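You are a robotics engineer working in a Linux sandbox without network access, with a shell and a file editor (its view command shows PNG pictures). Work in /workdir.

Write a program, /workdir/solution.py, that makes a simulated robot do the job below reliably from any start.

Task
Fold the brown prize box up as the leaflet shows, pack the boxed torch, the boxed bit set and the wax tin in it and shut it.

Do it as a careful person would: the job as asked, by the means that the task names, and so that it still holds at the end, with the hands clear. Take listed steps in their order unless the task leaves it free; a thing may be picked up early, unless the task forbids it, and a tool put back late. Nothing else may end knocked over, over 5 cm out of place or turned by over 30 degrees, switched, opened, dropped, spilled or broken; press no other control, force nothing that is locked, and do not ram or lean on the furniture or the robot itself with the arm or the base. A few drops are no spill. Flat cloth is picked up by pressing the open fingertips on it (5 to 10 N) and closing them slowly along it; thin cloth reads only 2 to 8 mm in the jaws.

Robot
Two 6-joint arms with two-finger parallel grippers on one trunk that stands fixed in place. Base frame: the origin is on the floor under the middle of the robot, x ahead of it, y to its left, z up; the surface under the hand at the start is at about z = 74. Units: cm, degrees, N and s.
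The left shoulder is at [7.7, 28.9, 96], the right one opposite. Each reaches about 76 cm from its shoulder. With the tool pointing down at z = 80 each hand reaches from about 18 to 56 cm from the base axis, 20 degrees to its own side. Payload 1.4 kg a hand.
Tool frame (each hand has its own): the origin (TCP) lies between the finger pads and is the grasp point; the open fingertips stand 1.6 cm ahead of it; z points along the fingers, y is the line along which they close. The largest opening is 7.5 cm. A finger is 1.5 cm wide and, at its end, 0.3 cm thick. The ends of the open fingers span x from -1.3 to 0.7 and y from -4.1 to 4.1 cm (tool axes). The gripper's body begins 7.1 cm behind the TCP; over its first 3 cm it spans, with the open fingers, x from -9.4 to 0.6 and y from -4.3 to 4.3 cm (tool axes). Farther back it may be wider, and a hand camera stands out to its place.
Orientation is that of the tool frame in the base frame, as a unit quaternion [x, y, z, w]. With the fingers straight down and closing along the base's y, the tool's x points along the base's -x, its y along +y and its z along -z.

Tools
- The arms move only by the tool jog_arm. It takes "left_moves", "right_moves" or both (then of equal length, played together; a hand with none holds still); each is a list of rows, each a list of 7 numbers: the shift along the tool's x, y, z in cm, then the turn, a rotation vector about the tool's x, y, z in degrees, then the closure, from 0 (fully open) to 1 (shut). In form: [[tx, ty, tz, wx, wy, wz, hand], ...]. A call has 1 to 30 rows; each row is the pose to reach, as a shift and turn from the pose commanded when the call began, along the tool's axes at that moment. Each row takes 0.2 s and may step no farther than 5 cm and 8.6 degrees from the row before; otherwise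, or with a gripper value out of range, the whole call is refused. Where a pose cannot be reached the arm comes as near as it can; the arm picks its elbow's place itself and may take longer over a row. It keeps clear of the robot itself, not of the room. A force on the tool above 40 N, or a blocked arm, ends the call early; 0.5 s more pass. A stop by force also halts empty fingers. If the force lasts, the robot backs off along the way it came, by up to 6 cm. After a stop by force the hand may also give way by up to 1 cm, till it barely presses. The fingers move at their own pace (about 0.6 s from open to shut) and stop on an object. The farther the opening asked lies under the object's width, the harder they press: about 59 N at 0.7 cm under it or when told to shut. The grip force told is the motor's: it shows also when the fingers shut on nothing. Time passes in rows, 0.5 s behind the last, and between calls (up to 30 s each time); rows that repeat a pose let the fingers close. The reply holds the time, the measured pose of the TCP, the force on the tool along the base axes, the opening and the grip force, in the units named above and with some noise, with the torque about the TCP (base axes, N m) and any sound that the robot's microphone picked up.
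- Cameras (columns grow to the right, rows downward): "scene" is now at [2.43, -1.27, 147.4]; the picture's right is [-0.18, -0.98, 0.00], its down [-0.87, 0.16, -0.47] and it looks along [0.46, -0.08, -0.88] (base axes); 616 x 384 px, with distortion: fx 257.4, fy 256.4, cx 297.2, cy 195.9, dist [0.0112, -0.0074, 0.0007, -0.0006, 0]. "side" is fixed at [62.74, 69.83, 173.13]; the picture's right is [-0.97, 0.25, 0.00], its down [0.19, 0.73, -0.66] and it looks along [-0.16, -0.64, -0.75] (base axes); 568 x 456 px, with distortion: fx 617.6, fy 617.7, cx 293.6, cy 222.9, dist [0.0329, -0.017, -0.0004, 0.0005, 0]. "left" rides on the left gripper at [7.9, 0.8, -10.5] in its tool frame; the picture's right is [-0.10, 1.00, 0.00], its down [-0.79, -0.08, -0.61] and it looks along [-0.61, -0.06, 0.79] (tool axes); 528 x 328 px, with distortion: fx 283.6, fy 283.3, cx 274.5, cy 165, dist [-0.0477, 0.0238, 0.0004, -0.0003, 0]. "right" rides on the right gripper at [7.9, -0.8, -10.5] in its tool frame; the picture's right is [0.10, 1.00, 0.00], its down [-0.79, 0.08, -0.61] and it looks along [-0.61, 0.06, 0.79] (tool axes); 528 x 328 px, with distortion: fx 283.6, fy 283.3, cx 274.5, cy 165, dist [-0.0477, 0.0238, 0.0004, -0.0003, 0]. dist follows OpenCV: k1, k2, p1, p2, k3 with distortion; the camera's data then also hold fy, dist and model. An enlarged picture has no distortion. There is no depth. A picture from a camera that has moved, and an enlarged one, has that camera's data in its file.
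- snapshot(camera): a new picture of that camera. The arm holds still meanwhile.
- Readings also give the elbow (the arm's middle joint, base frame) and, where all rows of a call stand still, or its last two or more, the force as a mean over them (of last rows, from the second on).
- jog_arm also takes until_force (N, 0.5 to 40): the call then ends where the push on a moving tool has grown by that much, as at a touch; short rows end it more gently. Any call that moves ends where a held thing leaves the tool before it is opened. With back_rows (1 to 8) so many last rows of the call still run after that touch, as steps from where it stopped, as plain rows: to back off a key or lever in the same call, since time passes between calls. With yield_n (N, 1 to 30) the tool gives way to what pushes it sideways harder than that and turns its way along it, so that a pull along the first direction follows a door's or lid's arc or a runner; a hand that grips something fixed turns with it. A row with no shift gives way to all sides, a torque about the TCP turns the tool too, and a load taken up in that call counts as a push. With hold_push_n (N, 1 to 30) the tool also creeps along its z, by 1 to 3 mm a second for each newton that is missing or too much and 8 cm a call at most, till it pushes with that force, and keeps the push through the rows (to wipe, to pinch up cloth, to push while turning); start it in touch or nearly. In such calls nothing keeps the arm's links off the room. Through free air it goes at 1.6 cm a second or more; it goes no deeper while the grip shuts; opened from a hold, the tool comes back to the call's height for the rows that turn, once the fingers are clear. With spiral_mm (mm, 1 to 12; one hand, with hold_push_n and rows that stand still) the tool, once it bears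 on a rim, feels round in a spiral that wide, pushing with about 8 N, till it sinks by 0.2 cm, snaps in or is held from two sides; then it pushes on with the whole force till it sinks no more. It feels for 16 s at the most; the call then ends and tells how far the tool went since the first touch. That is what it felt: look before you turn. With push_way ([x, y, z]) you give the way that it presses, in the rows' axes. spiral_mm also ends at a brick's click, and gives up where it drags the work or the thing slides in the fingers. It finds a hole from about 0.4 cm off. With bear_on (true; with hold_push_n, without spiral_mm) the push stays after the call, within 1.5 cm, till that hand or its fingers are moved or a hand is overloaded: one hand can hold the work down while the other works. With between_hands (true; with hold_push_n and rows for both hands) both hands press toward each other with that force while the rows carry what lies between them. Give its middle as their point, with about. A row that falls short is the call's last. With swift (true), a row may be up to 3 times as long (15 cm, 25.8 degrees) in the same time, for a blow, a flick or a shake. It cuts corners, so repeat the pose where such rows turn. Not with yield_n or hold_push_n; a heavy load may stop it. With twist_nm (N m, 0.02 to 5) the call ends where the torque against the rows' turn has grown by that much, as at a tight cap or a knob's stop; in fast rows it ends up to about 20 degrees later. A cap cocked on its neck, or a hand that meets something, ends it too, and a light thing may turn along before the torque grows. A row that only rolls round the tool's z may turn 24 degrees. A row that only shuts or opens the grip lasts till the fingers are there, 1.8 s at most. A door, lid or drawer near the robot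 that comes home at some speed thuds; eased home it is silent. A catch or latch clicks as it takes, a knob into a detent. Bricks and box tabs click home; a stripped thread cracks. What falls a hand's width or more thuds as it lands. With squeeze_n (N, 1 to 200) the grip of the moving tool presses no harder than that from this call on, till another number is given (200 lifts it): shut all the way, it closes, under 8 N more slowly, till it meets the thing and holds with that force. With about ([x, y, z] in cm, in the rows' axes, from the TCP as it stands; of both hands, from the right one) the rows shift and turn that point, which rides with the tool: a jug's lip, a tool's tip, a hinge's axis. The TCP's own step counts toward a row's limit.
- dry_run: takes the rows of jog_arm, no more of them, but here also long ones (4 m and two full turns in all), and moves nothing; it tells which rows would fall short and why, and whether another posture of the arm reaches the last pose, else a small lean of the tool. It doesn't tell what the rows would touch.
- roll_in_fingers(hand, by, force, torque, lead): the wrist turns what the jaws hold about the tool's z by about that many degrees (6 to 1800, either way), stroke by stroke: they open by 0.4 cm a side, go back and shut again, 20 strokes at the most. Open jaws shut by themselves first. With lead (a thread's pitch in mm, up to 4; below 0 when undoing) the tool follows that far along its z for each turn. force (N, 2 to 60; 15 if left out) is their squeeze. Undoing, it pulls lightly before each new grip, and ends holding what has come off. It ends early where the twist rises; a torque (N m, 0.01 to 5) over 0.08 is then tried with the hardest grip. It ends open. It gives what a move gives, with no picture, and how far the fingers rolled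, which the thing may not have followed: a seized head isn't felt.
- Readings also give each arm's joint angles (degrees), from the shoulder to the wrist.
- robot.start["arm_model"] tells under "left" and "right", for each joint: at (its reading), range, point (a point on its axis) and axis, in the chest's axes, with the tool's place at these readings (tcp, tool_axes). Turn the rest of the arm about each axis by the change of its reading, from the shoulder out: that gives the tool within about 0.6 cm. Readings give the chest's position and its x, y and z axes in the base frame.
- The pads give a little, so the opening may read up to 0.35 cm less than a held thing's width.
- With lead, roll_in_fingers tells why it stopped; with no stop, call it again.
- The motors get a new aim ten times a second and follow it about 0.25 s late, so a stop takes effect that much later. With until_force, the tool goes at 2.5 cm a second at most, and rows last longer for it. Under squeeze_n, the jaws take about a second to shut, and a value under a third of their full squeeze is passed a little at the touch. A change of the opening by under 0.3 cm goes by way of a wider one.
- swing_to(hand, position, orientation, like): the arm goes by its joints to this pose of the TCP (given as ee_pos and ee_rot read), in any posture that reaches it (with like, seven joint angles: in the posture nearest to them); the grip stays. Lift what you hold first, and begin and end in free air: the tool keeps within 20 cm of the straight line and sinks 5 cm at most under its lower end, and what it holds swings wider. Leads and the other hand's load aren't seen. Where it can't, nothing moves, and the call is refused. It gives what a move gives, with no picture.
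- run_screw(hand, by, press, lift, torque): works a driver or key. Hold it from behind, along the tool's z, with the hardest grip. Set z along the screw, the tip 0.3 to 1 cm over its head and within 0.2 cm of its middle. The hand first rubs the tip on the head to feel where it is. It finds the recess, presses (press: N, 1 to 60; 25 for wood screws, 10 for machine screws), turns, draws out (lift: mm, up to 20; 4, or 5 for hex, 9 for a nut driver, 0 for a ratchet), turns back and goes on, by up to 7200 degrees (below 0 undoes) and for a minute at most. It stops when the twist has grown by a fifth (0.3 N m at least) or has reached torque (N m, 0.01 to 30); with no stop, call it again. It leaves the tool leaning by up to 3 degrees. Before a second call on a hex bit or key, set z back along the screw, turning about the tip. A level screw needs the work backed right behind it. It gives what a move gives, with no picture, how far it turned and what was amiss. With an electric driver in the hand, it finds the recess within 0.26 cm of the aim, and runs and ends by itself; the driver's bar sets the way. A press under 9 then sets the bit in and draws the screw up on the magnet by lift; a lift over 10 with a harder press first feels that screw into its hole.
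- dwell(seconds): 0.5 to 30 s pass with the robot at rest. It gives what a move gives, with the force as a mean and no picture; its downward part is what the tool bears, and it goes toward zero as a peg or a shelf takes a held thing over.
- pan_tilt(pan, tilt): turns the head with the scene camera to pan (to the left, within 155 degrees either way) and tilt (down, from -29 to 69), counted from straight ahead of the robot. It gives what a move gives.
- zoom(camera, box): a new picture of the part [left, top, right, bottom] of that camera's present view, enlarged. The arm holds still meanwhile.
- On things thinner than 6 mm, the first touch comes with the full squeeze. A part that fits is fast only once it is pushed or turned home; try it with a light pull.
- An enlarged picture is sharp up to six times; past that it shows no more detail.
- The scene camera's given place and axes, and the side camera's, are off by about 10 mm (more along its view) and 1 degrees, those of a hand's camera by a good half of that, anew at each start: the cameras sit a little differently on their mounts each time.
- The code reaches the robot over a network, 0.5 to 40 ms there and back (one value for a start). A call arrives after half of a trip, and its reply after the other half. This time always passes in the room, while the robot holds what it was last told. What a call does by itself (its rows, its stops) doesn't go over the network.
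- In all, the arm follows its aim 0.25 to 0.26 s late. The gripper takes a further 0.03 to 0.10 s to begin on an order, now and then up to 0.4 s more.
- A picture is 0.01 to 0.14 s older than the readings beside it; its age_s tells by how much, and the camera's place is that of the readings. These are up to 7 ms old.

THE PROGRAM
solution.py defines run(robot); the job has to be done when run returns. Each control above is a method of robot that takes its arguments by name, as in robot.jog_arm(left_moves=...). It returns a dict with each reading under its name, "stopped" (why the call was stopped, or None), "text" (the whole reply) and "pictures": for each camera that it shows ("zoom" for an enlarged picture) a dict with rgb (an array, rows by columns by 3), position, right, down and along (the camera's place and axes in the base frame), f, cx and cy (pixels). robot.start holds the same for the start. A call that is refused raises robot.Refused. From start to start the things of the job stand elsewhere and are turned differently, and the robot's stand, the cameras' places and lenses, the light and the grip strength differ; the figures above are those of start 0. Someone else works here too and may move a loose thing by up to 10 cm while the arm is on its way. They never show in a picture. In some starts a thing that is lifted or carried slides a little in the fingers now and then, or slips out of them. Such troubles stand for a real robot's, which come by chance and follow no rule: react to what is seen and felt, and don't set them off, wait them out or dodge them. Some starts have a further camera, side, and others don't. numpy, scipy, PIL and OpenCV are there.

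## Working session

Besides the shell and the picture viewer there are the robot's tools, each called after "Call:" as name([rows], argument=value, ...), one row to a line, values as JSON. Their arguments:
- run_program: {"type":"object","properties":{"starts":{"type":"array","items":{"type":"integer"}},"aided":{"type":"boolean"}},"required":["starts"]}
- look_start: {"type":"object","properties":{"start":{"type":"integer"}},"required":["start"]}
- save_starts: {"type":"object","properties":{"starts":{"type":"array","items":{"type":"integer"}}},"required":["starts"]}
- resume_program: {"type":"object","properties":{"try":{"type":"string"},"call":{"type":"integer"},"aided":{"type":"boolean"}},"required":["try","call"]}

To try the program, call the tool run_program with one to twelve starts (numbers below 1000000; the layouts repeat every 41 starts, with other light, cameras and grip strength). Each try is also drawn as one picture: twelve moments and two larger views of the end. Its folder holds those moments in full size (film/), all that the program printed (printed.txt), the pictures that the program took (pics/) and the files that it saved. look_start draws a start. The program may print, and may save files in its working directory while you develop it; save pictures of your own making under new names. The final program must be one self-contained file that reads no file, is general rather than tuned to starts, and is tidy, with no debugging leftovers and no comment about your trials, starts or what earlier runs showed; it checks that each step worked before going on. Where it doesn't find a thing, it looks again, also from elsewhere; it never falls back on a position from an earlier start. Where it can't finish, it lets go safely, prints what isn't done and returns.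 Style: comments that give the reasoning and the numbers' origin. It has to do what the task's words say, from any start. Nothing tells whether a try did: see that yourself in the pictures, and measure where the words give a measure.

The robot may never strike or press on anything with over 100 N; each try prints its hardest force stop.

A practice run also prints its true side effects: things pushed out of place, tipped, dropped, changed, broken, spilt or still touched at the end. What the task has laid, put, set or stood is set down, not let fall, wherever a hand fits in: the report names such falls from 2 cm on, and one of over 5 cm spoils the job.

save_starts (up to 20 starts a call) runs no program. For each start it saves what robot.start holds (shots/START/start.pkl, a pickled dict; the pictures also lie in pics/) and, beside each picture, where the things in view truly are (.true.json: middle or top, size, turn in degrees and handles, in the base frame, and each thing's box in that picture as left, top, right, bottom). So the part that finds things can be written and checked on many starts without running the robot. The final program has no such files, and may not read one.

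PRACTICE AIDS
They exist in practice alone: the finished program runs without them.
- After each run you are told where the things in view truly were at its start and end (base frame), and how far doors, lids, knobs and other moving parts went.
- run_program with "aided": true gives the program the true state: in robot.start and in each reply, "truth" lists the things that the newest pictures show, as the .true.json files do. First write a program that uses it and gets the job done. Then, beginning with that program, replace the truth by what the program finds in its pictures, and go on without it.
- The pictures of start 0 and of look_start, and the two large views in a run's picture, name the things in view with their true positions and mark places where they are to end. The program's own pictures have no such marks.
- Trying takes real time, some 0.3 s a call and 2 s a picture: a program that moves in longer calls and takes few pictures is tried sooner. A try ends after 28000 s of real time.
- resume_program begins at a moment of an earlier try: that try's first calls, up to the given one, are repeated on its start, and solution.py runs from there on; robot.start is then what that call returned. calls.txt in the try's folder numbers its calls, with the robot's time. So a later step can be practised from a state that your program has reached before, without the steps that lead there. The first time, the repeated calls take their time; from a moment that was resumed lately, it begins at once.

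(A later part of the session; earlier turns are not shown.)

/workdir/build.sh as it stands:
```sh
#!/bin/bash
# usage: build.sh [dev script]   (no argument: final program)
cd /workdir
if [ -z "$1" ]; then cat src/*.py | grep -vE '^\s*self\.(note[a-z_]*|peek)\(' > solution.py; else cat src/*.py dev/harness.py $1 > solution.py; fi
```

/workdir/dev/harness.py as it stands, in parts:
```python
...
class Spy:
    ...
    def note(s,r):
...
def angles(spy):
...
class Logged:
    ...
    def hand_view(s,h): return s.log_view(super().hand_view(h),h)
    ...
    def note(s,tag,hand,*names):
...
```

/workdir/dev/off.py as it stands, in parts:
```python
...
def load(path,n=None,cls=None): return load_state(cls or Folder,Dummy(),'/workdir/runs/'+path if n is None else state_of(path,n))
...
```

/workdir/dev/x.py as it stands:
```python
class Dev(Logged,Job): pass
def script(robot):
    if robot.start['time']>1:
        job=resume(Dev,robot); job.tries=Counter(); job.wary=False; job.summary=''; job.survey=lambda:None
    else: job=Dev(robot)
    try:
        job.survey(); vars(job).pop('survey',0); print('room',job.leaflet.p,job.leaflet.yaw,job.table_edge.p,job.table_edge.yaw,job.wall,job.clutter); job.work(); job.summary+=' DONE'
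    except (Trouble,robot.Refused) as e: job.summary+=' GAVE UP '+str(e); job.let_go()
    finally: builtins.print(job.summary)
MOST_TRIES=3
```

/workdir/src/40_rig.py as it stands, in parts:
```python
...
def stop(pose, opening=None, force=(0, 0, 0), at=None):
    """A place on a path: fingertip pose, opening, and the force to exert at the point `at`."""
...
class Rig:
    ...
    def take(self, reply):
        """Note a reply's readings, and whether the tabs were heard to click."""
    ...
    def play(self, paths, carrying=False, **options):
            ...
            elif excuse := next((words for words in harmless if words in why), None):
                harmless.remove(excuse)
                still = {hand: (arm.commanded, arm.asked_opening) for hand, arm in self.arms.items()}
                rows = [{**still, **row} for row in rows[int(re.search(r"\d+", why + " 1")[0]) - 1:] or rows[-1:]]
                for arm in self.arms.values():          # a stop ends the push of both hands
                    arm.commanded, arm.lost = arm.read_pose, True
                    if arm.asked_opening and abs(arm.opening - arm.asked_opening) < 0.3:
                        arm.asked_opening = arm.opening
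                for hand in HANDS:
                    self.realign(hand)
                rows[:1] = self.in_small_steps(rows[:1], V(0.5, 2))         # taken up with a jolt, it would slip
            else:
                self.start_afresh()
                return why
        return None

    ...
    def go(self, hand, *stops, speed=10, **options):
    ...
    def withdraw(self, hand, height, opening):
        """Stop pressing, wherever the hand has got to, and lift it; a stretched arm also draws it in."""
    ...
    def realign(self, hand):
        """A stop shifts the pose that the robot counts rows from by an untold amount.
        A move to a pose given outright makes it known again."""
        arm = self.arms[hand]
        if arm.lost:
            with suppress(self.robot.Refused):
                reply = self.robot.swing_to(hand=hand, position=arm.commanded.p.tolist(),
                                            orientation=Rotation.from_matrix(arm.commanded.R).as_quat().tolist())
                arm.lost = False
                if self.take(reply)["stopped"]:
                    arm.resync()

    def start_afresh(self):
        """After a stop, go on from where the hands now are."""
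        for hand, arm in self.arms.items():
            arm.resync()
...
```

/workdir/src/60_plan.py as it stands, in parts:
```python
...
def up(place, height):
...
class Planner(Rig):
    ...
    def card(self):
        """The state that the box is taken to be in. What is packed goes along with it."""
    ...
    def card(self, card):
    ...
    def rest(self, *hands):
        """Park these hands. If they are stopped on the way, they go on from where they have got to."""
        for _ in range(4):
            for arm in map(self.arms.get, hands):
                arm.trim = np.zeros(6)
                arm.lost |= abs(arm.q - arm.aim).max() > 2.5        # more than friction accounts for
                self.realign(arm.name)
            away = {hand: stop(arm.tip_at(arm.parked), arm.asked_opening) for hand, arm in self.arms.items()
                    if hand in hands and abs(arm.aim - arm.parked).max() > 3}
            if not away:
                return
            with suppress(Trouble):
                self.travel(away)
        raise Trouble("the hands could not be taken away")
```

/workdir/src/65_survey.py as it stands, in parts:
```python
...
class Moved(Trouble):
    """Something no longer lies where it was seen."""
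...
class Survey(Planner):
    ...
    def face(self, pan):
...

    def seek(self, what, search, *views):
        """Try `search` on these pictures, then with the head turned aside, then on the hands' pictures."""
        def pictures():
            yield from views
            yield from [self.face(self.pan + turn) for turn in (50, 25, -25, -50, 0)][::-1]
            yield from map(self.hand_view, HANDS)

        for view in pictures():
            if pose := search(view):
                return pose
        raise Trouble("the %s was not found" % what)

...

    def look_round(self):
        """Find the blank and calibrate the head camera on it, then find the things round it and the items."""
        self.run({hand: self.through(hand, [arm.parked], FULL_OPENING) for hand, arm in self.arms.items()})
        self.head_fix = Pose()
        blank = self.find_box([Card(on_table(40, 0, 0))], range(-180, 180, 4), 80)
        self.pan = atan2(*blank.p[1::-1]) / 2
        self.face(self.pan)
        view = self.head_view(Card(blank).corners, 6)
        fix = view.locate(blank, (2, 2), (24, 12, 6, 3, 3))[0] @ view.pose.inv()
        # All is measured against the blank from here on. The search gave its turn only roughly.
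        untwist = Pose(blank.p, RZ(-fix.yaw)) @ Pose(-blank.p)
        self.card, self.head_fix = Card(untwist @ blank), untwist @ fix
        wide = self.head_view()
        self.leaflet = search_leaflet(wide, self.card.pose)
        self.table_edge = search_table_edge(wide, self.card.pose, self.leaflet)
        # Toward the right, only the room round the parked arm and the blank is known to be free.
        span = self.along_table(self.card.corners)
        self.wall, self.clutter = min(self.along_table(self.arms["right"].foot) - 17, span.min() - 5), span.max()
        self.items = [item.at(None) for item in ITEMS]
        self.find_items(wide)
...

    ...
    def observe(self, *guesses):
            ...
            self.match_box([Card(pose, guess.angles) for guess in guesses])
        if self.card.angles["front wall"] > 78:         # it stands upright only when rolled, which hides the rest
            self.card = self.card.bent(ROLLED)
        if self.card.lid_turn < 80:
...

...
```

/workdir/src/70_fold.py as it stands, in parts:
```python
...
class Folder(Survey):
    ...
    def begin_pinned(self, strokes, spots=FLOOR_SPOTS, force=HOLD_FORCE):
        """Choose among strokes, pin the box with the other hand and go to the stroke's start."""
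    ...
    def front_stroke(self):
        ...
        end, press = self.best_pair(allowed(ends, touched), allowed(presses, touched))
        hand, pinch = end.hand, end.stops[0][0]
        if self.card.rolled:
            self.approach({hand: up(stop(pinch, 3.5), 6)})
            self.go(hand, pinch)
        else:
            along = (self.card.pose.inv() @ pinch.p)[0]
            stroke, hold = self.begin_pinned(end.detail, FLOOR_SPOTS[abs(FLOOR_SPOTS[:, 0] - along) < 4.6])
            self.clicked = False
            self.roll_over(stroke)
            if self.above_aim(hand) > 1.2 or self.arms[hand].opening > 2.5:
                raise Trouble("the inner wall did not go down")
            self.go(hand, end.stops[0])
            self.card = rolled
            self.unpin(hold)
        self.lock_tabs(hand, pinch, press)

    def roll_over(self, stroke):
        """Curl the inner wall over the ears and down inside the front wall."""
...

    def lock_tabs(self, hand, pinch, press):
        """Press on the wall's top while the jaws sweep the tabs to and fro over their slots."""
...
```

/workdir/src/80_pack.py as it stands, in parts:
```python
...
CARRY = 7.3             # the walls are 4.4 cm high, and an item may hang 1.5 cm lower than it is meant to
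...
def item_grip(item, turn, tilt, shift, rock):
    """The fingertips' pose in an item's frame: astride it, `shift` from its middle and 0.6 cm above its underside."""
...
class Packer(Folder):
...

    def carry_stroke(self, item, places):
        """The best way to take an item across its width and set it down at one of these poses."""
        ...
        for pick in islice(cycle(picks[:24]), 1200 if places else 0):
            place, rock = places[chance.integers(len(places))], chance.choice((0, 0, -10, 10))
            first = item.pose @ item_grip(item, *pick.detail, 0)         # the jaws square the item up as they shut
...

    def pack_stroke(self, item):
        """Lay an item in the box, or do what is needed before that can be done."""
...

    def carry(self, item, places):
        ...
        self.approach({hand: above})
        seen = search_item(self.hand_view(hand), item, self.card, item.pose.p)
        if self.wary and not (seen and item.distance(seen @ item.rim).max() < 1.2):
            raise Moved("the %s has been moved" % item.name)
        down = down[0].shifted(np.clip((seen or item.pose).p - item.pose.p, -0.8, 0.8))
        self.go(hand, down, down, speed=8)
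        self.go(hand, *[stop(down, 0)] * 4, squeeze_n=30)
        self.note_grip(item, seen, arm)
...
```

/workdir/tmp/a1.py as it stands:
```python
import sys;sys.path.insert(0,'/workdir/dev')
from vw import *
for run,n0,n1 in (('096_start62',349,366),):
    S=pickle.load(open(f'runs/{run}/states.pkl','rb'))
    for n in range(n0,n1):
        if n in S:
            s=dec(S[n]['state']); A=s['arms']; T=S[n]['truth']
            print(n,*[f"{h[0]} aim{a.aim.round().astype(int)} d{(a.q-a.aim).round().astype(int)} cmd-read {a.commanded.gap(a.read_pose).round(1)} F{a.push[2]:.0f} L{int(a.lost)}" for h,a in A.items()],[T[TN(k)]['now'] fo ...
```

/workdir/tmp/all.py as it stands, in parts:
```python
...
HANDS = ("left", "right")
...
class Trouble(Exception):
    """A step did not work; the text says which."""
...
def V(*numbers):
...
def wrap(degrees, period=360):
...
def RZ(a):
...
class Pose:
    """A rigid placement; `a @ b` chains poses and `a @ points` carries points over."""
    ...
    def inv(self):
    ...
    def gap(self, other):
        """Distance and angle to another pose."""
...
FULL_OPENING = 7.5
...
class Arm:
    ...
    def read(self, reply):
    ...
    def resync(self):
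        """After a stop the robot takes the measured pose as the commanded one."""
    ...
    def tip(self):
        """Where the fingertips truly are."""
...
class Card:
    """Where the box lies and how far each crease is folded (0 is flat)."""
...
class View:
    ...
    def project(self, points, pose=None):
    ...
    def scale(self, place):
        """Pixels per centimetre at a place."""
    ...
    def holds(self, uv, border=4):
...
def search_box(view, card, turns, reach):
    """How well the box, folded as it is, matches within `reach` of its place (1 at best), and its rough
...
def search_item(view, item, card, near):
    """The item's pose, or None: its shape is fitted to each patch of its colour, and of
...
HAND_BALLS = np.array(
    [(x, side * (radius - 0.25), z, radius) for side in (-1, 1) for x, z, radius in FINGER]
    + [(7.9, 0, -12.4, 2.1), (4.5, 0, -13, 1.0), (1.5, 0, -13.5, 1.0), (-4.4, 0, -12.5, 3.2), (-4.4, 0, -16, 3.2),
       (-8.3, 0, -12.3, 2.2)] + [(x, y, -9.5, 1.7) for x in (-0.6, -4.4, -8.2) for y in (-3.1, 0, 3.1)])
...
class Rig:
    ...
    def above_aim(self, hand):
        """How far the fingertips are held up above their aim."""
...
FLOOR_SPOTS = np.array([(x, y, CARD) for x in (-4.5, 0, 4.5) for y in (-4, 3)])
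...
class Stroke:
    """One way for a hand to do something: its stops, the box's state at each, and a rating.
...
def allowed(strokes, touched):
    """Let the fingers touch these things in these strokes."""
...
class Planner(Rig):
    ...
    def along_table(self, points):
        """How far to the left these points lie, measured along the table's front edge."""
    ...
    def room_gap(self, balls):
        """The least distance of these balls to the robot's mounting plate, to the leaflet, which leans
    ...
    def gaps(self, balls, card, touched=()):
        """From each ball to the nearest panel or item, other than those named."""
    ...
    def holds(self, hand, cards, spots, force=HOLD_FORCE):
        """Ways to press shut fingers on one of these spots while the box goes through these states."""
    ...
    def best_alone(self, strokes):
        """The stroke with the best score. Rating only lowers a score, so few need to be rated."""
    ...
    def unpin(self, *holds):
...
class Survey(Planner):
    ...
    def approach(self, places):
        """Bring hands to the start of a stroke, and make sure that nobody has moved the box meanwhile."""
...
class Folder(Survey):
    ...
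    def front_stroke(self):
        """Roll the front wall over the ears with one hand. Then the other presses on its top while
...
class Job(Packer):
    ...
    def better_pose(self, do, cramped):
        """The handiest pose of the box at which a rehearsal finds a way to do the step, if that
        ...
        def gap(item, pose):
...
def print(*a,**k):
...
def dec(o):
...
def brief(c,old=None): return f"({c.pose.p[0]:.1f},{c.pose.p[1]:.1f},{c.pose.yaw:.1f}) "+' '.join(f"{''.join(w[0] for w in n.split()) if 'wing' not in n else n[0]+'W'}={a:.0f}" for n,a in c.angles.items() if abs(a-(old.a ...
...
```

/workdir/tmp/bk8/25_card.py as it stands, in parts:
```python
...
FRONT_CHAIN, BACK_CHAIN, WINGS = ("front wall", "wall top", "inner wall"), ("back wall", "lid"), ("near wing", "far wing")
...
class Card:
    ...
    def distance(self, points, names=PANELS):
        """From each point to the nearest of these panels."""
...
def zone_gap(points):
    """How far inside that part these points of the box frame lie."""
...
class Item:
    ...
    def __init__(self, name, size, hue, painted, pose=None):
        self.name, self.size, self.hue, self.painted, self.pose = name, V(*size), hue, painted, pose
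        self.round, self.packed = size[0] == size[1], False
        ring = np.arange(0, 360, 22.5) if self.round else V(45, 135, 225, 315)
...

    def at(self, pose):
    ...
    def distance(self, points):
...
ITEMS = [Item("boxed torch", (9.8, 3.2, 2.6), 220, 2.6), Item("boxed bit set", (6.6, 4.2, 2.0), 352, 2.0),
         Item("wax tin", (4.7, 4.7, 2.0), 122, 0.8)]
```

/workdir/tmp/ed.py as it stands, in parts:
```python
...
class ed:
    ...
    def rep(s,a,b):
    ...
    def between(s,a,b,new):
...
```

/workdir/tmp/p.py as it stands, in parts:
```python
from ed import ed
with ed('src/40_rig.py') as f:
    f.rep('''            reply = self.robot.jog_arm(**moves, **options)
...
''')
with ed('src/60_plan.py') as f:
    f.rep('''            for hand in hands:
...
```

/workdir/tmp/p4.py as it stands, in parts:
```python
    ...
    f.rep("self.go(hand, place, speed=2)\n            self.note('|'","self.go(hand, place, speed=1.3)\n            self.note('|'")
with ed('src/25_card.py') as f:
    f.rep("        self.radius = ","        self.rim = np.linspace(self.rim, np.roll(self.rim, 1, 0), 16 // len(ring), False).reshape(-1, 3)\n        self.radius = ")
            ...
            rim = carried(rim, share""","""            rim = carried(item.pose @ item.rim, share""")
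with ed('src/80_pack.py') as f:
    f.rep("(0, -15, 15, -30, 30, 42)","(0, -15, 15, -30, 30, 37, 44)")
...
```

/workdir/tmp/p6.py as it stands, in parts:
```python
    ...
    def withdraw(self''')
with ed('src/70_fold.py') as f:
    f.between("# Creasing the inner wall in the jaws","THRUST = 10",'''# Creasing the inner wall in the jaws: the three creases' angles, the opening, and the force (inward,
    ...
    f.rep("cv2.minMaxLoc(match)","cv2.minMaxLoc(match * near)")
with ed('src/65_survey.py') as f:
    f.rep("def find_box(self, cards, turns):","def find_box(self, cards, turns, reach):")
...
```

```bash
cd /workdir && sed -i 's/a.commanded.gap(a.read_pose).round(1)/np.round(a.commanded.gap(a.read_pose),1)/' tmp/a1.py; OMP_NUM_THREADS=1 python tmp/a1.py | sed 's/  */ /g'
```

```text
349 l aim[-45 47 85 40 -10 -30] d[ 0 2 0 -2 0 0] cmd-read [5.6 8.8] F-20 L0 r aim[ 10 29 144 -15 30 36] d[0 0 0 0 1 0] cmd-read [ 5.7 12.7] F-16 L0 [89.2, 31.6, 113.6]
350 l aim[-46 49 82 44 -7 -31] d[ 0 2 0 -2 0 0] cmd-read [3.1 4.9] F-12 L0 r aim[ 10 29 144 -15 30 36] d[0 0 0 0 1 0] cmd-read [ 5.7 12.7] F-16 L0 [89.4, 38.9, 116.9]
351 l aim[-47 51 78 48 -3 -32] d[ 0 2 0 -1 0 0] cmd-read [1.7 2.5] F-8 L0 r aim[ 10 29 144 -15 30 36] d[0 0 0 0 1 0] cmd-read [ 5.7 12.7] F-16 L0 [90.6, 49.6, 123.1]
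352 l aim[-56 32 113 8 17 -37] d[ 8 17 -32 35 -18 4] cmd-read [ 2.1 26.9] F0 L0 r aim[ 10 29 144 -15 30 36] d[ 0 0 0 -1 3 1] cmd-read [ 6.6 15.4] F-16 L0 [90.6, 47.9, 122.8]
353 l aim[-56 32 113 8 17 -37] d[ 8 17 -32 35 -18 4] cmd-read [0.1 0.3] F0 L0 r aim[ 10 29 144 -15 30 36] d[ 0 0 0 -1 2 1] cmd-read [0.4 1.3] F-16 L1 [90.1, 48.5, 119.6]
354 l aim[-48 50 81 43 -1 -32] d[0 0 0 0 0 0] cmd-read [0. 0.] F0 L1 r aim[ 10 29 144 -15 30 36] d[ 0 0 0 -1 3 1] cmd-read [0.1 0.4] F-16 L0 [90.6, 51.8, 122.4]
355 l aim[-48 50 81 43 -1 -32] d[ -8 -17 32 -36 18 -5] cmd-read [0.8 0.6] F0 L1 r aim[ 10 29 144 -15 30 36] d[ 0 0 0 -1 1 0] cmd-read [ 5.8 12.9] F-16 L0 [90.4, 50.0, 120.5]
356 l aim[-48 50 81 43 -1 -32] d[ -8 -17 32 -36 18 -5] cmd-read [0.8 0.6] F0 L1 r aim[ 10 14 142 2 30 36] d[0 0 0 0 1 1] cmd-read [0.5 0.8] F0 L0 [90.4, 49.4, 120.5]
357 l aim[-48 50 81 43 -1 -32] d[ -8 -17 32 -36 18 -5] cmd-read [0.8 0.5] F0 L1 r aim[26 45 68 64 0 96] d[0 0 0 0 0 0] cmd-read [0.5 0.9] F0 L0 [90.4, 49.1, 120.6]
358 l aim[-48 50 81 43 -1 -32] d[ -8 -17 32 -36 18 -5] cmd-read [0.8 0.5] F0 L1 r aim[26 48 74 56 0 96] d[0 0 0 0 0 0] cmd-read [0.9 0.9] F0 L0 [90.4, 49.1, 120.6]
359 l aim[-48 50 81 43 -1 -32] d[ -8 -17 32 -36 18 -5] cmd-read [0.8 0.5] F0 L1 r aim[26 48 74 56 0 96] d[0 0 0 0 0 0] cmd-read [0.9 0.9] F0 L0 [90.4, 49.0, 120.6]
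360 l aim[-48 50 81 43 -1 -32] d[ -8 -17 32 -36 18 -5] cmd-read [0.8 0.5] F0 L1 r aim[26 48 74 56 0 96] d[0 0 0 0 0 0] cmd-read [0.5 0.4] F0 L0 [90.4, 49.0, 120.6]
361 l aim[-48 50 81 43 -1 -32] d[ -8 -17 32 -36 18 -5] cmd-read [0.8 0.5] F0 L1 r aim[26 48 74 56 0 96] d[0 0 0 0 0 0] cmd-read [0.7 1.2] F0 L0 [90.4, 49.0, 120.6]
362 l aim[-48 50 81 43 -1 -32] d[ -8 -17 32 -36 18 -5] cmd-read [0.8 0.5] F0 L1 r aim[26 49 75 54 0 96] d[0 0 0 0 0 0] cmd-read [1.2 1.5] F0 L0 [90.4, 49.0, 120.6]
363 l aim[-48 50 81 43 -1 -32] d[ -8 -17 33 -36 18 -5] cmd-read [0.8 0.5] F0 L1 r aim[26 49 75 54 0 96] d[0 1 1 0 0 0] cmd-read [10.7 15.2] F-28 L0 [90.1, 70.5, 102.6]
364 l aim[-56 32 113 8 17 -37] d[ 5 9 -19 23 -12 2] cmd-read [0.3 3.9] F0 L1 r aim[26 49 75 54 0 96] d[0 1 1 0 0 0] cmd-read [10.7 15.2] F-28 L0 [89.7, 70.8, 102.2]
365 l aim[-50 41 94 31 5 -35] d[0 0 0 0 0 0] cmd-read [0. 0.2] F0 L0 r aim[26 49 75 54 0 96] d[0 1 1 0 0 0] cmd-read [10.7 15.2] F-28 L0 [89.7, 70.9, 102.0]
```

```bash
cd /workdir && rm -rf tmp/bk9 && cp -r src tmp/bk9 && PYTHONPATH=tmp python - <<'E'
from ed import ed
with ed('src/40_rig.py') as f:
    f.rep('''                for hand in HANDS:
                    self.realign(hand)
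                rows[:1]''','''                for hand in HANDS:
                    if self.realign(hand):
                        self.realign(hand)
                rows[:1]''')
    f.rep('''        A move to a pose given outright makes it known again."""''','''        A move to a pose given outright makes it known again. Tells whether that was stopped too."""''')
    f.rep('''                arm.lost = False
                if self.take(reply)["stopped"]:
                    arm.resync()
''','''                if self.take(reply)["stopped"]:
                    arm.commanded = arm.read_pose
                    return True
                arm.lost = False
        return False
''')
with ed('src/60_plan.py') as f:
    f.rep('''                self.realign(arm.name)
''','''                if self.realign(arm.name):
                    arm.resync()
''')
with ed('src/70_fold.py') as f:
    f.between('''        hand, pinch = end.hand, end.stops[0][0]
''','''    def roll_over''','''        hand, pinch = end.hand, end.stops[0][0]
        try:
            if self.card.rolled:
                self.approach({hand: up(stop(pinch, 3.5), 6)})
                self.go(hand, pinch)
            else:
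                self.roll_over(end, rolled)
            self.lock_tabs(hand, pinch, press)
        except Trouble:
            # A wall that springs back would wedge in half-open jaws and be carried off.
            if self.arms[hand].tip.gap(pinch)[0] < 5:
                self.withdraw(hand, 0, FULL_OPENING)
            raise

''')
E
grep -n "def roll_over" -B3 -A18 src/70_fold.py; cat tmp/ed.py
```

```text
390-                self.withdraw(hand, 0, FULL_OPENING)
391-            raise
392-
393:    def roll_over(self, stroke):
394-        """Curl the inner wall over the ears and down inside the front wall."""
395-        hand, extra = stroke.hand, 0
396-        self.go(hand, stroke.stops[1])
397-        self.settle(hand)
398-        self.go(hand, *stroke.stops[2:-7], speed=3)
399-        self.note('', hand, *FRONT_CHAIN, 'near front ear')
400-        # The ears spring up under the wall's top; press on until the fingertip is as low as it should be.
401-        for pose, opening, push in stroke.stops[-7:-1]:
402-            for _ in range(6):
403-                self.go(hand, (pose, opening, push - V(0, 0, extra, 0, 0, 0)), speed=3)
404-                high = self.arms[hand].tip.p[2] - pose.p[2] + GIVE * (extra - push[2])
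405-                extra = np.clip(extra + 4 * (high - 0.3), 0, 9)
406-                if high < 0.45:
407-                    break
408-            self.note(int(extra), hand, *FRONT_CHAIN, 'near front ear', 'near side')
409-
410-    def lock_tabs(self, hand, pinch, press):
411-        """Press on the wall's top while the jaws sweep the tabs to and fro over their slots."""
"""usage: with ed('src/x.py') as f: f.rep(a,b); f.between(a,b,new)  -- failures are reported, the rest is still written"""
class ed:
    def __init__(s,p): s.p='/workdir/'+p; s.s=open(s.p).read()
    def __enter__(s): return s
    def __exit__(s,*a): open(s.p,'w').write(s.s)
    def rep(s,a,b):
        if a not in s.s: print('MISSING',s.p,a[:70])
        s.s=s.s.replace(a,b)
    def between(s,a,b,new):
        i=s.s.find(a); k=len(s.s) if b is None else s.s.find(b,i+1)
        if i<0 or k<0: print('MISSING',s.p,a[:50] if i<0 else b[:50]); open('/workdir/tmp/lost.txt','w').write(new); return
        s.s=s.s[:i]+new+s.s[k:]
```

```bash
cd /workdir && PYTHONPATH=tmp python - <<'E'
from ed import ed
with ed('src/70_fold.py') as f:
    f.rep('''            if self.arms[hand].tip.gap(pinch)[0] < 5:
''','''            if self.arms[hand].tip.gap(pinch)[0] < 9:
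''')
    f.rep('''    def roll_over(self, stroke):
        """Curl the inner wall over the ears and down inside the front wall."""
        hand, extra = stroke.hand, 0
        self.go(hand, stroke.stops[1])
''','''    def roll_over(self, end, rolled):
        """Curl the inner wall over the ears and down inside the front wall, and end with both in the jaws."""
        for stroke in end.detail:           # the pinning hand has to keep clear of that end too
            stroke.balls = np.vstack([stroke.balls, end.balls])
        along = (self.card.pose.inv() @ end.stops[0][0].p)[0]
        stroke, hold = self.begin_pinned(end.detail, FLOOR_SPOTS[abs(FLOOR_SPOTS[:, 0] - along) < 4.6])
        hand, extra, self.clicked = stroke.hand, 0, False
        self.go(hand, stroke.stops[1])
''')
    f.rep('''            self.note(int(extra), hand, *FRONT_CHAIN, 'near front ear', 'near side')
''','''            self.note(int(extra), hand, *FRONT_CHAIN, 'near front ear', 'near side')
        if self.above_aim(hand) > 1.2 or self.arms[hand].opening > 2.5:
            raise Trouble("the inner wall did not go down")
        self.go(hand, end.stops[0])
        self.card = rolled
        self.unpin(hold)
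''')
with ed('src/65_survey.py') as f:
    f.between('''    def seek(self, what, search, *views):''','''    def look_round''','''    def seek(self, what, search):
        """Try `search` with the head turned this way and that, then on the hands' pictures."""
        def pictures():
            yield self.face(self.pan)
            yield from [self.face(self.pan + turn) for turn in (50, 25, -25, -50, 0)][::-1]
            yield from map(self.hand_view, HANDS)

        for view in pictures():
            if pose := search(view):
                return pose
        raise Trouble("the %s was not found" % what)

    def find_box(self, cards, turns, reach):
        def search(view):
            score, pose = max((search_box(view, card, turns, reach) for card in cards), key=lambda pair: pair[0])
            return pose if score > 0.5 else None
        return self.seek("box", search)

    def find_items(self, *views):
        """See where the items lie. One that the lid or an arm now hides is taken to lie where it did, unless
        there is a reason for doubt; the hand's camera looks for it before it is gripped."""
        def search(view):           # of an item that the picture's border cuts, the turn can't be told
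            pose = search_item(view, item, self.card, item.pose.p)
            return pose if pose and view.holds(view.project(pose @ item.rim), view.scale(pose.p)).all() else None

        for item in self.items:
            if pose := next(filter(None, map(search, views)), None):
                item.pose = pose
            elif item.in_doubt or item.packed:
                item.pose = self.seek(item.name, search)
            rim = item.pose @ item.rim
            item.packed, item.in_doubt = zone_gap(self.card.pose.inv() @ rim).min() > -0.8, False
            span = self.along_table(rim)            # there is room for a hand round each item
            self.wall, self.clutter = min(self.wall, span.min() - 12), max(self.clutter, span.max() + 3.5)

''')
    f.rep('''        self.items = [item.at(None) for item in ITEMS]''','''        self.items = [item.at(self.card.pose) for item in ITEMS]''')
    f.rep('''        if self.card.angles["front wall"] > 78:         # it stands upright only when rolled, which hides the rest
''','''        # The front wall stands upright only when rolled, which hides the rest, and its tabs keep it so.
        if self.card.angles["front wall"] > 78 or self.clicked and all(guess.rolled for guess in guesses):
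''')
with ed('src/25_card.py') as f:
    f.rep('''self.round, self.packed = size[0] == size[1], False''','''self.round, self.packed, self.in_doubt = size[0] == size[1], False, True''')
with ed('src/80_pack.py') as f:
    f.rep('''    def carry_stroke(self, item, places):''','''    def swept_gap(self, item, grip, poses):
        """How near a hand, and the item that it has in this grip, come to other things at these poses."""
        underside = grip.inv() @ (item.rim - V(0, 0, item.size[2] / 2))
        body = np.vstack([HAND_BALLS, np.c_[underside, np.full(len(underside), 0.5)]])
        balls = np.vstack([np.c_[pose @ body[:, :3], body[:, 3]] for pose in poses])
        return min(self.gaps(balls, self.card, [item.name]).min(), self.room_gap(balls))

    def carry_stroke(self, item, places):''')
    f.between('''            place, rock = places[chance''','''    def pack_stroke''','''            place, rock, bend = (ways[chance.integers(len(ways))] for ways in (places, (0, 0, -10, 10), (1, 1, 0, -1)))
            grip = item_grip(item, *pick.detail, 0)         # the jaws square the item up as they shut
            first, last = item.pose @ grip, stop(place @ item_grip(item, *pick.detail, rock), item.size[1] + 0.8)
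            height = CARRY + pick.stops[1][0].p[2] - first.p[2]
            # The hand turns the way round that its roll joint allows.
            change = np.subtract(*map(self.arms[pick.hand].joints_for, (last[0], first)))
            turn = change[0] - change[5] + wrap(place.yaw - item.pose.yaw - change[0] + change[5])
            # The way bends toward the robot first, to clear the leaflet's end, or sideways first, to clear the lid.
            way = [Pose(first.p + V(0, 0, height) + share * (1 + bend * (1 - share) * V(1, -1, 0)) * (last[0].p - first.p),
                        RZ(share * turn) @ first.R) for share in np.linspace(0, 1, 13)]
            gap = self.swept_gap(item, grip, way)
            if gap > 0.5 or gap > self.swept_gap(item, grip, way[:1]) - 0.3:
                stops = [*pick.stops, *[stop(pose, item.size[1]) for pose in way[3:-1:3]], up(last, height), last]
                strokes.append(Stroke(pick.hand, stops, [self.card] * 7,
                                      pick.cost + abs(rock) / 40 + (1 - bend) / 40 + max(1.5 - gap, 0) / 4))
        return self.best_alone(allowed(strokes, [item.name, "floor"]))

''')
    f.rep('''        seen = search_item(self.hand_view(hand), item, self.card, item.pose.p)
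        if self.wary and not (seen and item.distance(seen @ item.rim).max() < 1.2):
            raise Moved("the %s has been moved" % item.name)
''','''        seen = search_item(self.hand_view(hand), item, self.card, item.pose.p)
        if self.wary and not (seen and item.distance(seen @ item.rim).max() < 1.2):
            item.pose, item.in_doubt = seen or item.pose, not seen
            raise Moved("the %s has been moved" % item.name)
        item.in_doubt = True
''')
E
grep -n "seek(" src/*.py dev/*.py | cut -c1-140; cat dev/mock1.py; cat dev/mock2.py; sed -n 120,200p dev/harness.py
```

```text
src/65_survey.py:28:    def seek(self, what, search):
src/65_survey.py:44:        return self.seek("box", search)
src/65_survey.py:57:                item.pose = self.seek(item.name, search)
import sys;sys.path.insert(0,'/workdir/dev')
from off import *
import time
class R:
    class Refused(Exception): pass
    def __init__(s,n):
        s.no=int(n); s.start=pickle.load(open(f'/workdir/shots/{n}/start.pkl','rb')); s.all=[t for f in glob.glob(f'/workdir/shots/{n}/pics/*.true.json') for t in json.load(open(f))['things']]; s.truth={t['name']:t for t in s.all}
class M(Job):
    T=0
    def play(s,paths,**k):
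        if min(joint_margin(q) for path in paths.values() for q, *_ in path) < 1.0: raise Trouble("a pose is out of reach")
        for h,p in paths.items(): a=s.arms[h]; a.aim=a.q=p[-1][0]; a.asked_opening=p[-1][1]; a.opening=max(p[-1][1],0.25); a.push=p[-1][2]
        s.T+=0.5+0.2*max(map(len,paths.values())); s.clicked=True
    def wait(s,t): s.T+=t
    def nothing(s,*a,**k): pass
    peek=note=settle=realign=note_grip=nothing
    def dry_run(s,rows): return []
    def noted(s,b):
        if not s.rehearsing: s.log+='%s%d'%(b[1].hand[0],round(b[0]*10))
    def note_trouble(s,e): s.log+='!'+str(e)[:12].replace(' ','_')
    def note_step(s,what,goal=None): s.wary=False; s.log+=' '+('(%.0f,%.0f,%.0f)'%(*goal.p[:2],goal.yaw) if goal else what[:2]+''.join(w[0] for w in what.split()[2:]).upper())
    def hand_view(s,h): return s.lenses[h]
    def carry(s,item,places):
        k=s.carry_stroke(item,places); s.approach({k.hand:k.stops[0]}); s.go(k.hand,k.stops[1],k.stops[0],*k.stops[2:],k.stops[-2])
        P=k.stops[-1][0]@k.stops[1][0].inv()@item.pose; item.pose=Pose((*P.p[:2],item.pose.p[2]),RZ(P.yaw)); item.packed=zone_gap(s.card.pose.inv()@item.pose@item.rim).min()>-0.8; s.log+='/%d'%len(places)+('' if item.packed else '%s@%.0f,%.0f'%(item.name[-3:],*item.pose.p[:2]))
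    def observe(s,*g):
        s.rest(*HANDS)
        if os.environ.get('LIVE'): print(s.log,end='',flush=True); s.log=''
    def calibrate(s,arm):
        s.log+=' cal'+brief(s.card).strip()*int(arm.name=='left' and s.robot.no in EDGE)
        if os.environ.get('CAL'): s.calibration_tour(arm,12)
        arm.errors[0]=1e-6
    def look_round(s):
        if s.items: return
        s.run({hand: s.through(hand, [arm.parked], FULL_OPENING) for hand, arm in s.arms.items()})
        s.card=Card(true_box(s)); s.fix=Pose(); s.items=[i.at(None) for i in ITEMS]; true_items(s)
        T=s.robot.truth; B=T.get('steel ball'); C=s.card.corners; L=T.get('box leaflet')
        s.table_edge=on_table(*B['centre'][:2],B['yaw']+90)@Pose((-14.2,0,0)) if B else on_table(*EDGE.get(s.robot.no,(s.card.pose.p[0]-16,0,0)))
        s.leaflet=on_table(*LEAF[s.robot.no]) if s.robot.no in LEAF else on_table(*L['centre'][:2],L['yaw']+90)@Pose((-8.8,20,0)) if L else on_table(C[:,0].max()+3.5,s.card.pose.p[1]+13,0)
        s.wall,s.clutter=min(s.along_table(s.arms['right'].foot)-17,s.along_table(C).min()-5),max(s.along_table(i.pose@i.rim).max()+3.5 for i in s.items)
EDGE={9:(18.3,-22.3,-45),21:(17.8,-23.9,-44)}; LEAF={9:(56.9,-33.3,-50),21:(57.6,-27.9,-44)}
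if __name__=='__main__':
  for n in sys.argv[1:]:
    n,*E=n.split(':'); j=M(R(n)); j.log=''; t=time.time()
    for a,e in zip(j.arms.values(),E): a.errors[3]=float(e); a.errors[6]=0.35*float(e); a.errors[2]=1; n+=':'+e
    try: j.survey(); j.work()
    except Trouble as e: j.log+=' GAVE UP '+str(e)
    print(n,'e%.0f'%j.table_edge.p[0],' '.join(w for w in j.log.split() if os.environ.get('ALL') or re.search(r'[(!-]|[lr][012](?!\d)|^\D*$',w)),'T%.0f cpu%.0f'%(j.T,time.time()-t),flush=True)
import sys;sys.path.insert(0,'/workdir/dev')
from mock1 import *
class P(M):
    def observe(s,*g):
        super().observe(*g); print(s.log,'%.0f'%time.process_time(),[i.pose.p[:2].round().tolist() for i in s.items],flush=True); s.log=''
        if all(i.packed for i in s.items): raise SystemExit
n,*E=sys.argv[1].split(':'); j=P(R(n)); j.log=''
for a,e in zip(j.arms.values(),E): a.errors[3]=float(e); a.errors[6]=0.35*float(e); a.errors[2]=1
j.survey(); j.clicked=True
j.card=Card(on_table(*eval(sys.argv[2])),{**dict.fromkeys(PANELS,77),**ROLLED,'floor':0,'back wall':48,'lid':7,'near back ear':86,'far back ear':86})
j.work()
    def note_gain(s,g): print('gain%.1f'%g*int(g>0.3),end=' ')
    def note_grip(s,item,seen,arm): print('grip',arm.opening,seen and (seen.p-item.pose.p)[:2].round(1),end=' ')
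    def note_trouble(s,e): print('TROUBLE',type(e).__name__,str(e)[:120]); s.summary+='!'+type(e).__name__[0]; s.peek()
    def note_step(s,what,goal=None):
        keep(s); print(f'#{s.robot.n}',what.replace(' the',''),brief(Card(goal)) if goal else '',end=' ')
        s.summary+=' '+what[:2]+''.join(w[0] for w in what.split()[2:]).upper()
    summary=''
    def look_round(s):
        vars(s).pop('fix',0); super().look_round(); print('look',brief(s.card),'leaf',brief(Card(s.leaflet)),'edge',brief(Card(s.table_edge)),'%.0f %.0f'%(s.wall,s.clutter))
    def observe(s,*g):
        super().observe(*g); print(f'\n   => [{s.robot.n} {s.robot.t:.0f}s]',brief(s.card,g[-1]),end=' ')
        if s.robot.truth:
            c=Card(true_card(s.robot.rich,s.card).pose,true_card(s.robot.truth.values(),s.card).angles)
            if not hasattr(s,'fix'): s.fix=s.card.pose@c.pose.inv()
            print('T',brief(Card(s.fix@c.pose,c.angles),s.card),end=' ')
        if 40<s.card.lid_turn<80: print(*[(s.card.pose.inv()@i.pose).p[:2].round(1) for i in s.items],end='')
        print(); keep(s)
def true_items(job):
    for it in job.items:
        t=job.robot.truth.get(it.name)
        if t: it.pose=job.fix@Pose(t['centre'],RZ(t['yaw']))
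def upgrade(job):
    job.card=Card(job.box); job.backdrop=job.box@Pose((15.7,0,0)); job.fix=job.box@true_card(job.robot.truth.values()).pose.inv()
    job.items=[i.at(None) for i in ITEMS]; true_items(job)
    for a in job.arms.values(): a.push=np.zeros(6); a.parked=V(a.side*25,-20,112,70,0,0)
def tight(job):
    L=job.lenses['side']; uv=L.project(job.card.corners); size=V(*L.rgb.shape[1::-1])
    return [float(v) for v in (*np.clip(uv.min(0)-8,0,size),*np.clip(uv.max(0)+8,0,size))]
```

```bash
cd /workdir && bash build.sh dev/x.py && cat > tmp/a2.py <<'E'
import sys;sys.path.insert(0,'/workdir/dev')
from vw import *
import time
class J(Logged,Job):
    def dry_run(s,rows): return []
for f in sorted(glob.glob('runs/09[06]_*/log.txt')+glob.glob('runs/08[5-8]_*/log.txt')):
    run=f.split('/')[1]; ns=re.findall(r'#(\d+) roll front',open(f).read())
    if not ns: continue
    S=pickle.load(open(f'runs/{run}/states.pkl','rb'))
    for n in ns[:2]:
        j=object.__new__(J); j.__dict__.update(dec(S[int(n)]['state'])); j.rehearsing=True
        print(run,n,end=' ')
        try: j.front_stroke()
        except Ready: print()
        except Trouble as e: print('NOROOM')
E
(OMP_NUM_THREADS=1 timeout 500 python tmp/a2.py | sed 's/  */ /g;s/\[ /[/g' > tmp/a2.txt 2>&1 &) ; OMP_NUM_THREADS=1 ALL=1 timeout 560 python dev/mock1.py 9 21; cat tmp/a2.txt
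```

```text
9 e18 cal fer8/72tin@58,-15 fer8/6set@58,-25 fer10 cal(39.5,-16.0,-20.0) cal liNSr8 beNSr6 (40,-12,-8)l10 liFSr7 beFSr5 beNFEr2 beFFEl3 (41,-13,-20)l10 crIWl3 (40,-12,-8)l9 roFWl8l8 (40,-10,0)l10 beNBEr5 beFBEr4 liNWr8 beNWr7 liFWr8 beFWr8 liLFr8 beLFr4 (40,-10,8)r10 liLr7 raBWr2 paBT!no_hand_can_ (36,-13,8)r10 paBTr2/168 paBBSr8/68 paWTr8/288 shLr3r8l6r8 T845 cpu92
21 e18 cal fer8/14set@58,-17 fer10 cal(36.5,-22.0,-32.0) cal liNSr8 beNSr7 (34,-18,-12)l9 liFSr8 (35,-16,-16)l10 beFSr7 beNFEl2 beFFE!the_hands_ha (36,-13,-8)l10 beFFEl3 (35,-18,-24)l9 crIWl3 (38,-13,-16)l9 roFWl7l8 beNBEl5 beFBEr4 liNWr8 beNWr7 liFWr8 beFWr8 (38,-13,-12)l10 liLFr8 beLFr4 liLr9 (40,-10,0)l10 raBWr3 paBT!no_hand_can_ paBT!no_hand_can_ (40,-10,16)r10 paBTr0/68 paBBSr4/96 paWTl6/48 shLr6r4l6r8 T864 cpu269
086_start11 213 <0.73 l[-6 7]z[-5 0] r[7 7]z[0 0]> <0.73 l[-6 13]z[2 6] r[-4 -4]z[-2 -5]> 
086_start12 291 <0.49 l[-4 7]z[-5 0] r[7 7]z[1 -3]> <0.63 l[-4 12]z[0 6] r[0 -4]z[-2 -5]> 
086_start13 227 <0.79 l[-4 7]z[-6 0] r[7 7]z[0 0]> <0.85 l[-4 13]z[0 6] r[-4 -4]z[-2 -6]> 
086_start14 201 <0.66 l[-6 7]z[-3 0] r[7 7]z[2 -3]> <0.83 l[-6 13]z[0 6] r[-4 -4]z[-1 -6]> 
086_start15 199 <0.66 l[-4 7]z[-5 0] r[7 7]z[1 -3]> <0.85 l[-4 13]z[0 6] r[-4 -4]z[-2 -6]> 
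086_start16 219 <0.65 l[-4 7]z[-5 0] r[7 7]z[1 -3]> <0.85 l[-4 13]z[0 6] r[-4 -4]z[-2 -6]> 
086_start18 218 <0.67 l[-6 7]z[-3 0] r[7 7]z[1 -3]> <0.57 l[-6 13]z[0 6] r[-4 -4]z[2 -6]> 
086_start41 258 <0.82 l[-6 7]z[-5 0] r[7 7]z[0 0]> <0.83 l[-6 11]z[0 6] r[-4 -4]z[-2 -6]> 
087_start20 257 <0.78 l[-6 7]z[-5 0] r[7 7]z[0 0]> <0.73 l[-6 13]z[2 6] r[-4 -4]z[-2 -5]> 
087_start22 236 <0.67 l[-6 7]z[-3 0] r[7 7]z[1 -3]> <0.83 l[-6 13]z[0 6] r[-4 -4]z[-2 -6]> 
087_start22 288 <0.69 l[-4 7]z[-6 0] r[7 7]z[0 0]> <0.72 l[-4 8]z[2 7] r[-5 -4]z[-2 -6]> 
087_start23 216 <0.66 l[-6 7]z[-3 0] r[7 7]z[1 -3]> <0.83 l[-6 13]z[0 6] r[-4 -4]z[-2 -6]> 
087_start24 246 NOROOM
087_start24 268 NOROOM
087_start25 266 <0.64 l[-6 7]z[-3 0] r[7 7]z[1 -3]> <0.62 l[-6 12]z[0 6] r[-4 -4]z[1 -6]> 
087_start26 240 <0.21 l[0 7]z[-6 0] r[7 7]z[1 -3]> <0.88 l[0 13]z[0 6] r[0 -4]z[-2 -6]> 
087_start27 206 <0.67 l[-6 7]z[-3 0] r[7 7]z[1 -3]> <0.83 l[-6 13]z[0 6] r[-5 -4]z[-2 -5]> 
087_start28 253 <0.57 l[-4 7]z[-6 0] r[7 7]z[1 -3]> <0.64 l[-4 13]z[-2 6] r[-4 -4]z[0 -6]> 
087_start29 249 NOROOM
090_start22 258 <0.77 l[-4 7]z[-6 0] r[7 7]z[0 0]> <0.85 l[-4 13]z[0 6] r[-5 -4]z[-2 -6]> 
090_start29 272 <0.70 l[-4 7]z[-6 0] r[7 7]z[0 0]> <0.85 l[-4 13]z[0 6] r[-5 -4]z[-3 -5]> 
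096_start11 216 <0.72 l[-6 7]z[-5 0] r[7 7]z[0 0]> <0.71 l[-6 13]z[2 6] r[-4 -4]z[-3 -5]> 
096_start17 203 <0.77 l[-4 7]z[-6 0] r[7 7]z[0 0]> <0.85 l[-4 13]z[0 6] r[-5 -4]z[-2 -6]> 
096_start21 319 <0.71 l[-6 7]z[-5 0] r[7 7]z[2 -3]> <0.83 l[-6 13]z[0 6] r[-4 -4]z[0 -6]> 
096_start29 252 <0.66 l[-4 7]z[-6 0] r[7 7]z[0 0]> <0.71 l[-4 13]z[-2 6] r[-4 -4]z[-3 -5]> 
096_start50 348 <0.78 l[-6 7]z[-5 0] r[7 7]z[0 0]> <0.83 l[-6 13]z[0 6] r[-4 -4]z[-1 -6]> 
096_start62 332 <0.74 l[-6 7]z[-5 0] r[7 7]z[0 0]> <0.83 l[-6 13]z[0 6] r[-5 -4]z[-1 -6]> 
096_start62 375 <0.61 l[-4 7]z[-6 0] r[7 7]z[0 0]> <0.76 l[-4 8]z[0 7] r[-4 -4]z[-1 -6]> 
096_start63 267 <0.62 l[0 7]z[-6 0] r[7 7]z[3 -5]> <0.88 l[0 13]z[0 6] r[-5 -4]z[-2 -6]> 
096_start69 253 <0.63 l[-4 7]z[-6 0] r[7 7]z[1 -3]> <0.71 l[-4 13]z[0 6] r[-4 -4]z[1 -6]> 
096_start70 264 <0.71 l[-6 7]z[-5 0] r[7 7]z[0 0]> <0.64 l[-6 13]z[0 6] r[-5 -4]z[1 -6]> 
096_start9 318 <0.69 l[-6 7]z[-5 0] r[7 7]z[0 0]> <0.83 l[-6 13]z[0 6] r[-4 -4]z[-1 -6]> 
```

```bash
cd /workdir && cat > tmp/a3.py <<'E'
import sys;sys.path.insert(0,'/workdir/dev')
from vw import *
class J(Logged,Job):
    def dry_run(s,rows): return []
for run,n in (('087_start24',246),('087_start24',268),('087_start29',249)):
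    S=pickle.load(open(f'runs/{run}/states.pkl','rb'))
    j=object.__new__(J); j.__dict__.update(dec(S[int(n)]['state'])); j.rehearsing=True
    print(run,n,brief(j.card),end=' ')
    try: j.front_stroke()
    except Ready: print()
    except Trouble as e: print('NOROOM',traceback.extract_tb(e.__traceback__)[2].name)
    g=j.better_pose(j.front_stroke,True); print(g and brief(Card(g)))
E
OMP_NUM_THREADS=1 timeout 500 python tmp/a3.py | sed 's/  */ /g;s/\[ /[/g'; ls shots | tr '\n' ' '
```

```text
087_start24 246 (37.9,-11.2,-2.4) fw=45 wt=5 iw=42 ns=80 nfe=85 nbe=3 fs=80 ffe=82 NOROOM best_pair
<0.08 l[0 7]z[-6 0] r[7 7]z[1 -3]> <0.33 l[0 13]z[0 6] r[-4 -4]z[2 -6]> (38.0,-14.5,-4.0) 
087_start24 268 (37.8,-11.2,-2.2) fw=50 wt=22 iw=44 ns=83 nfe=85 nbe=3 fs=83 ffe=86 NOROOM best_pair
<0.21 l[-4 7]z[-6 0] r[7 7]z[0 0]> <0.15 l[-4 11]z[0 6] r[0 -4]z[-3 -5]> (41.0,-14.5,0.0) 
087_start29 249 (40.4,-16.1,-1.9) fw=42 wt=2 iw=48 ns=78 nfe=84 fs=80 ffe=82 NOROOM best_pair
<0.27 l[-6 7]z[-5 0] r[7 7]z[0 0]> <0.22 l[-6 13]z[-2 6] r[-5 -4]z[1 -6]> (39.5,-20.5,-4.0) 
0 1 10 11 12 13 14 15 16 17 18 19 2 20 21 22 23 24 25 26 27 28 29 3 4 5 6 7 8 9 
```

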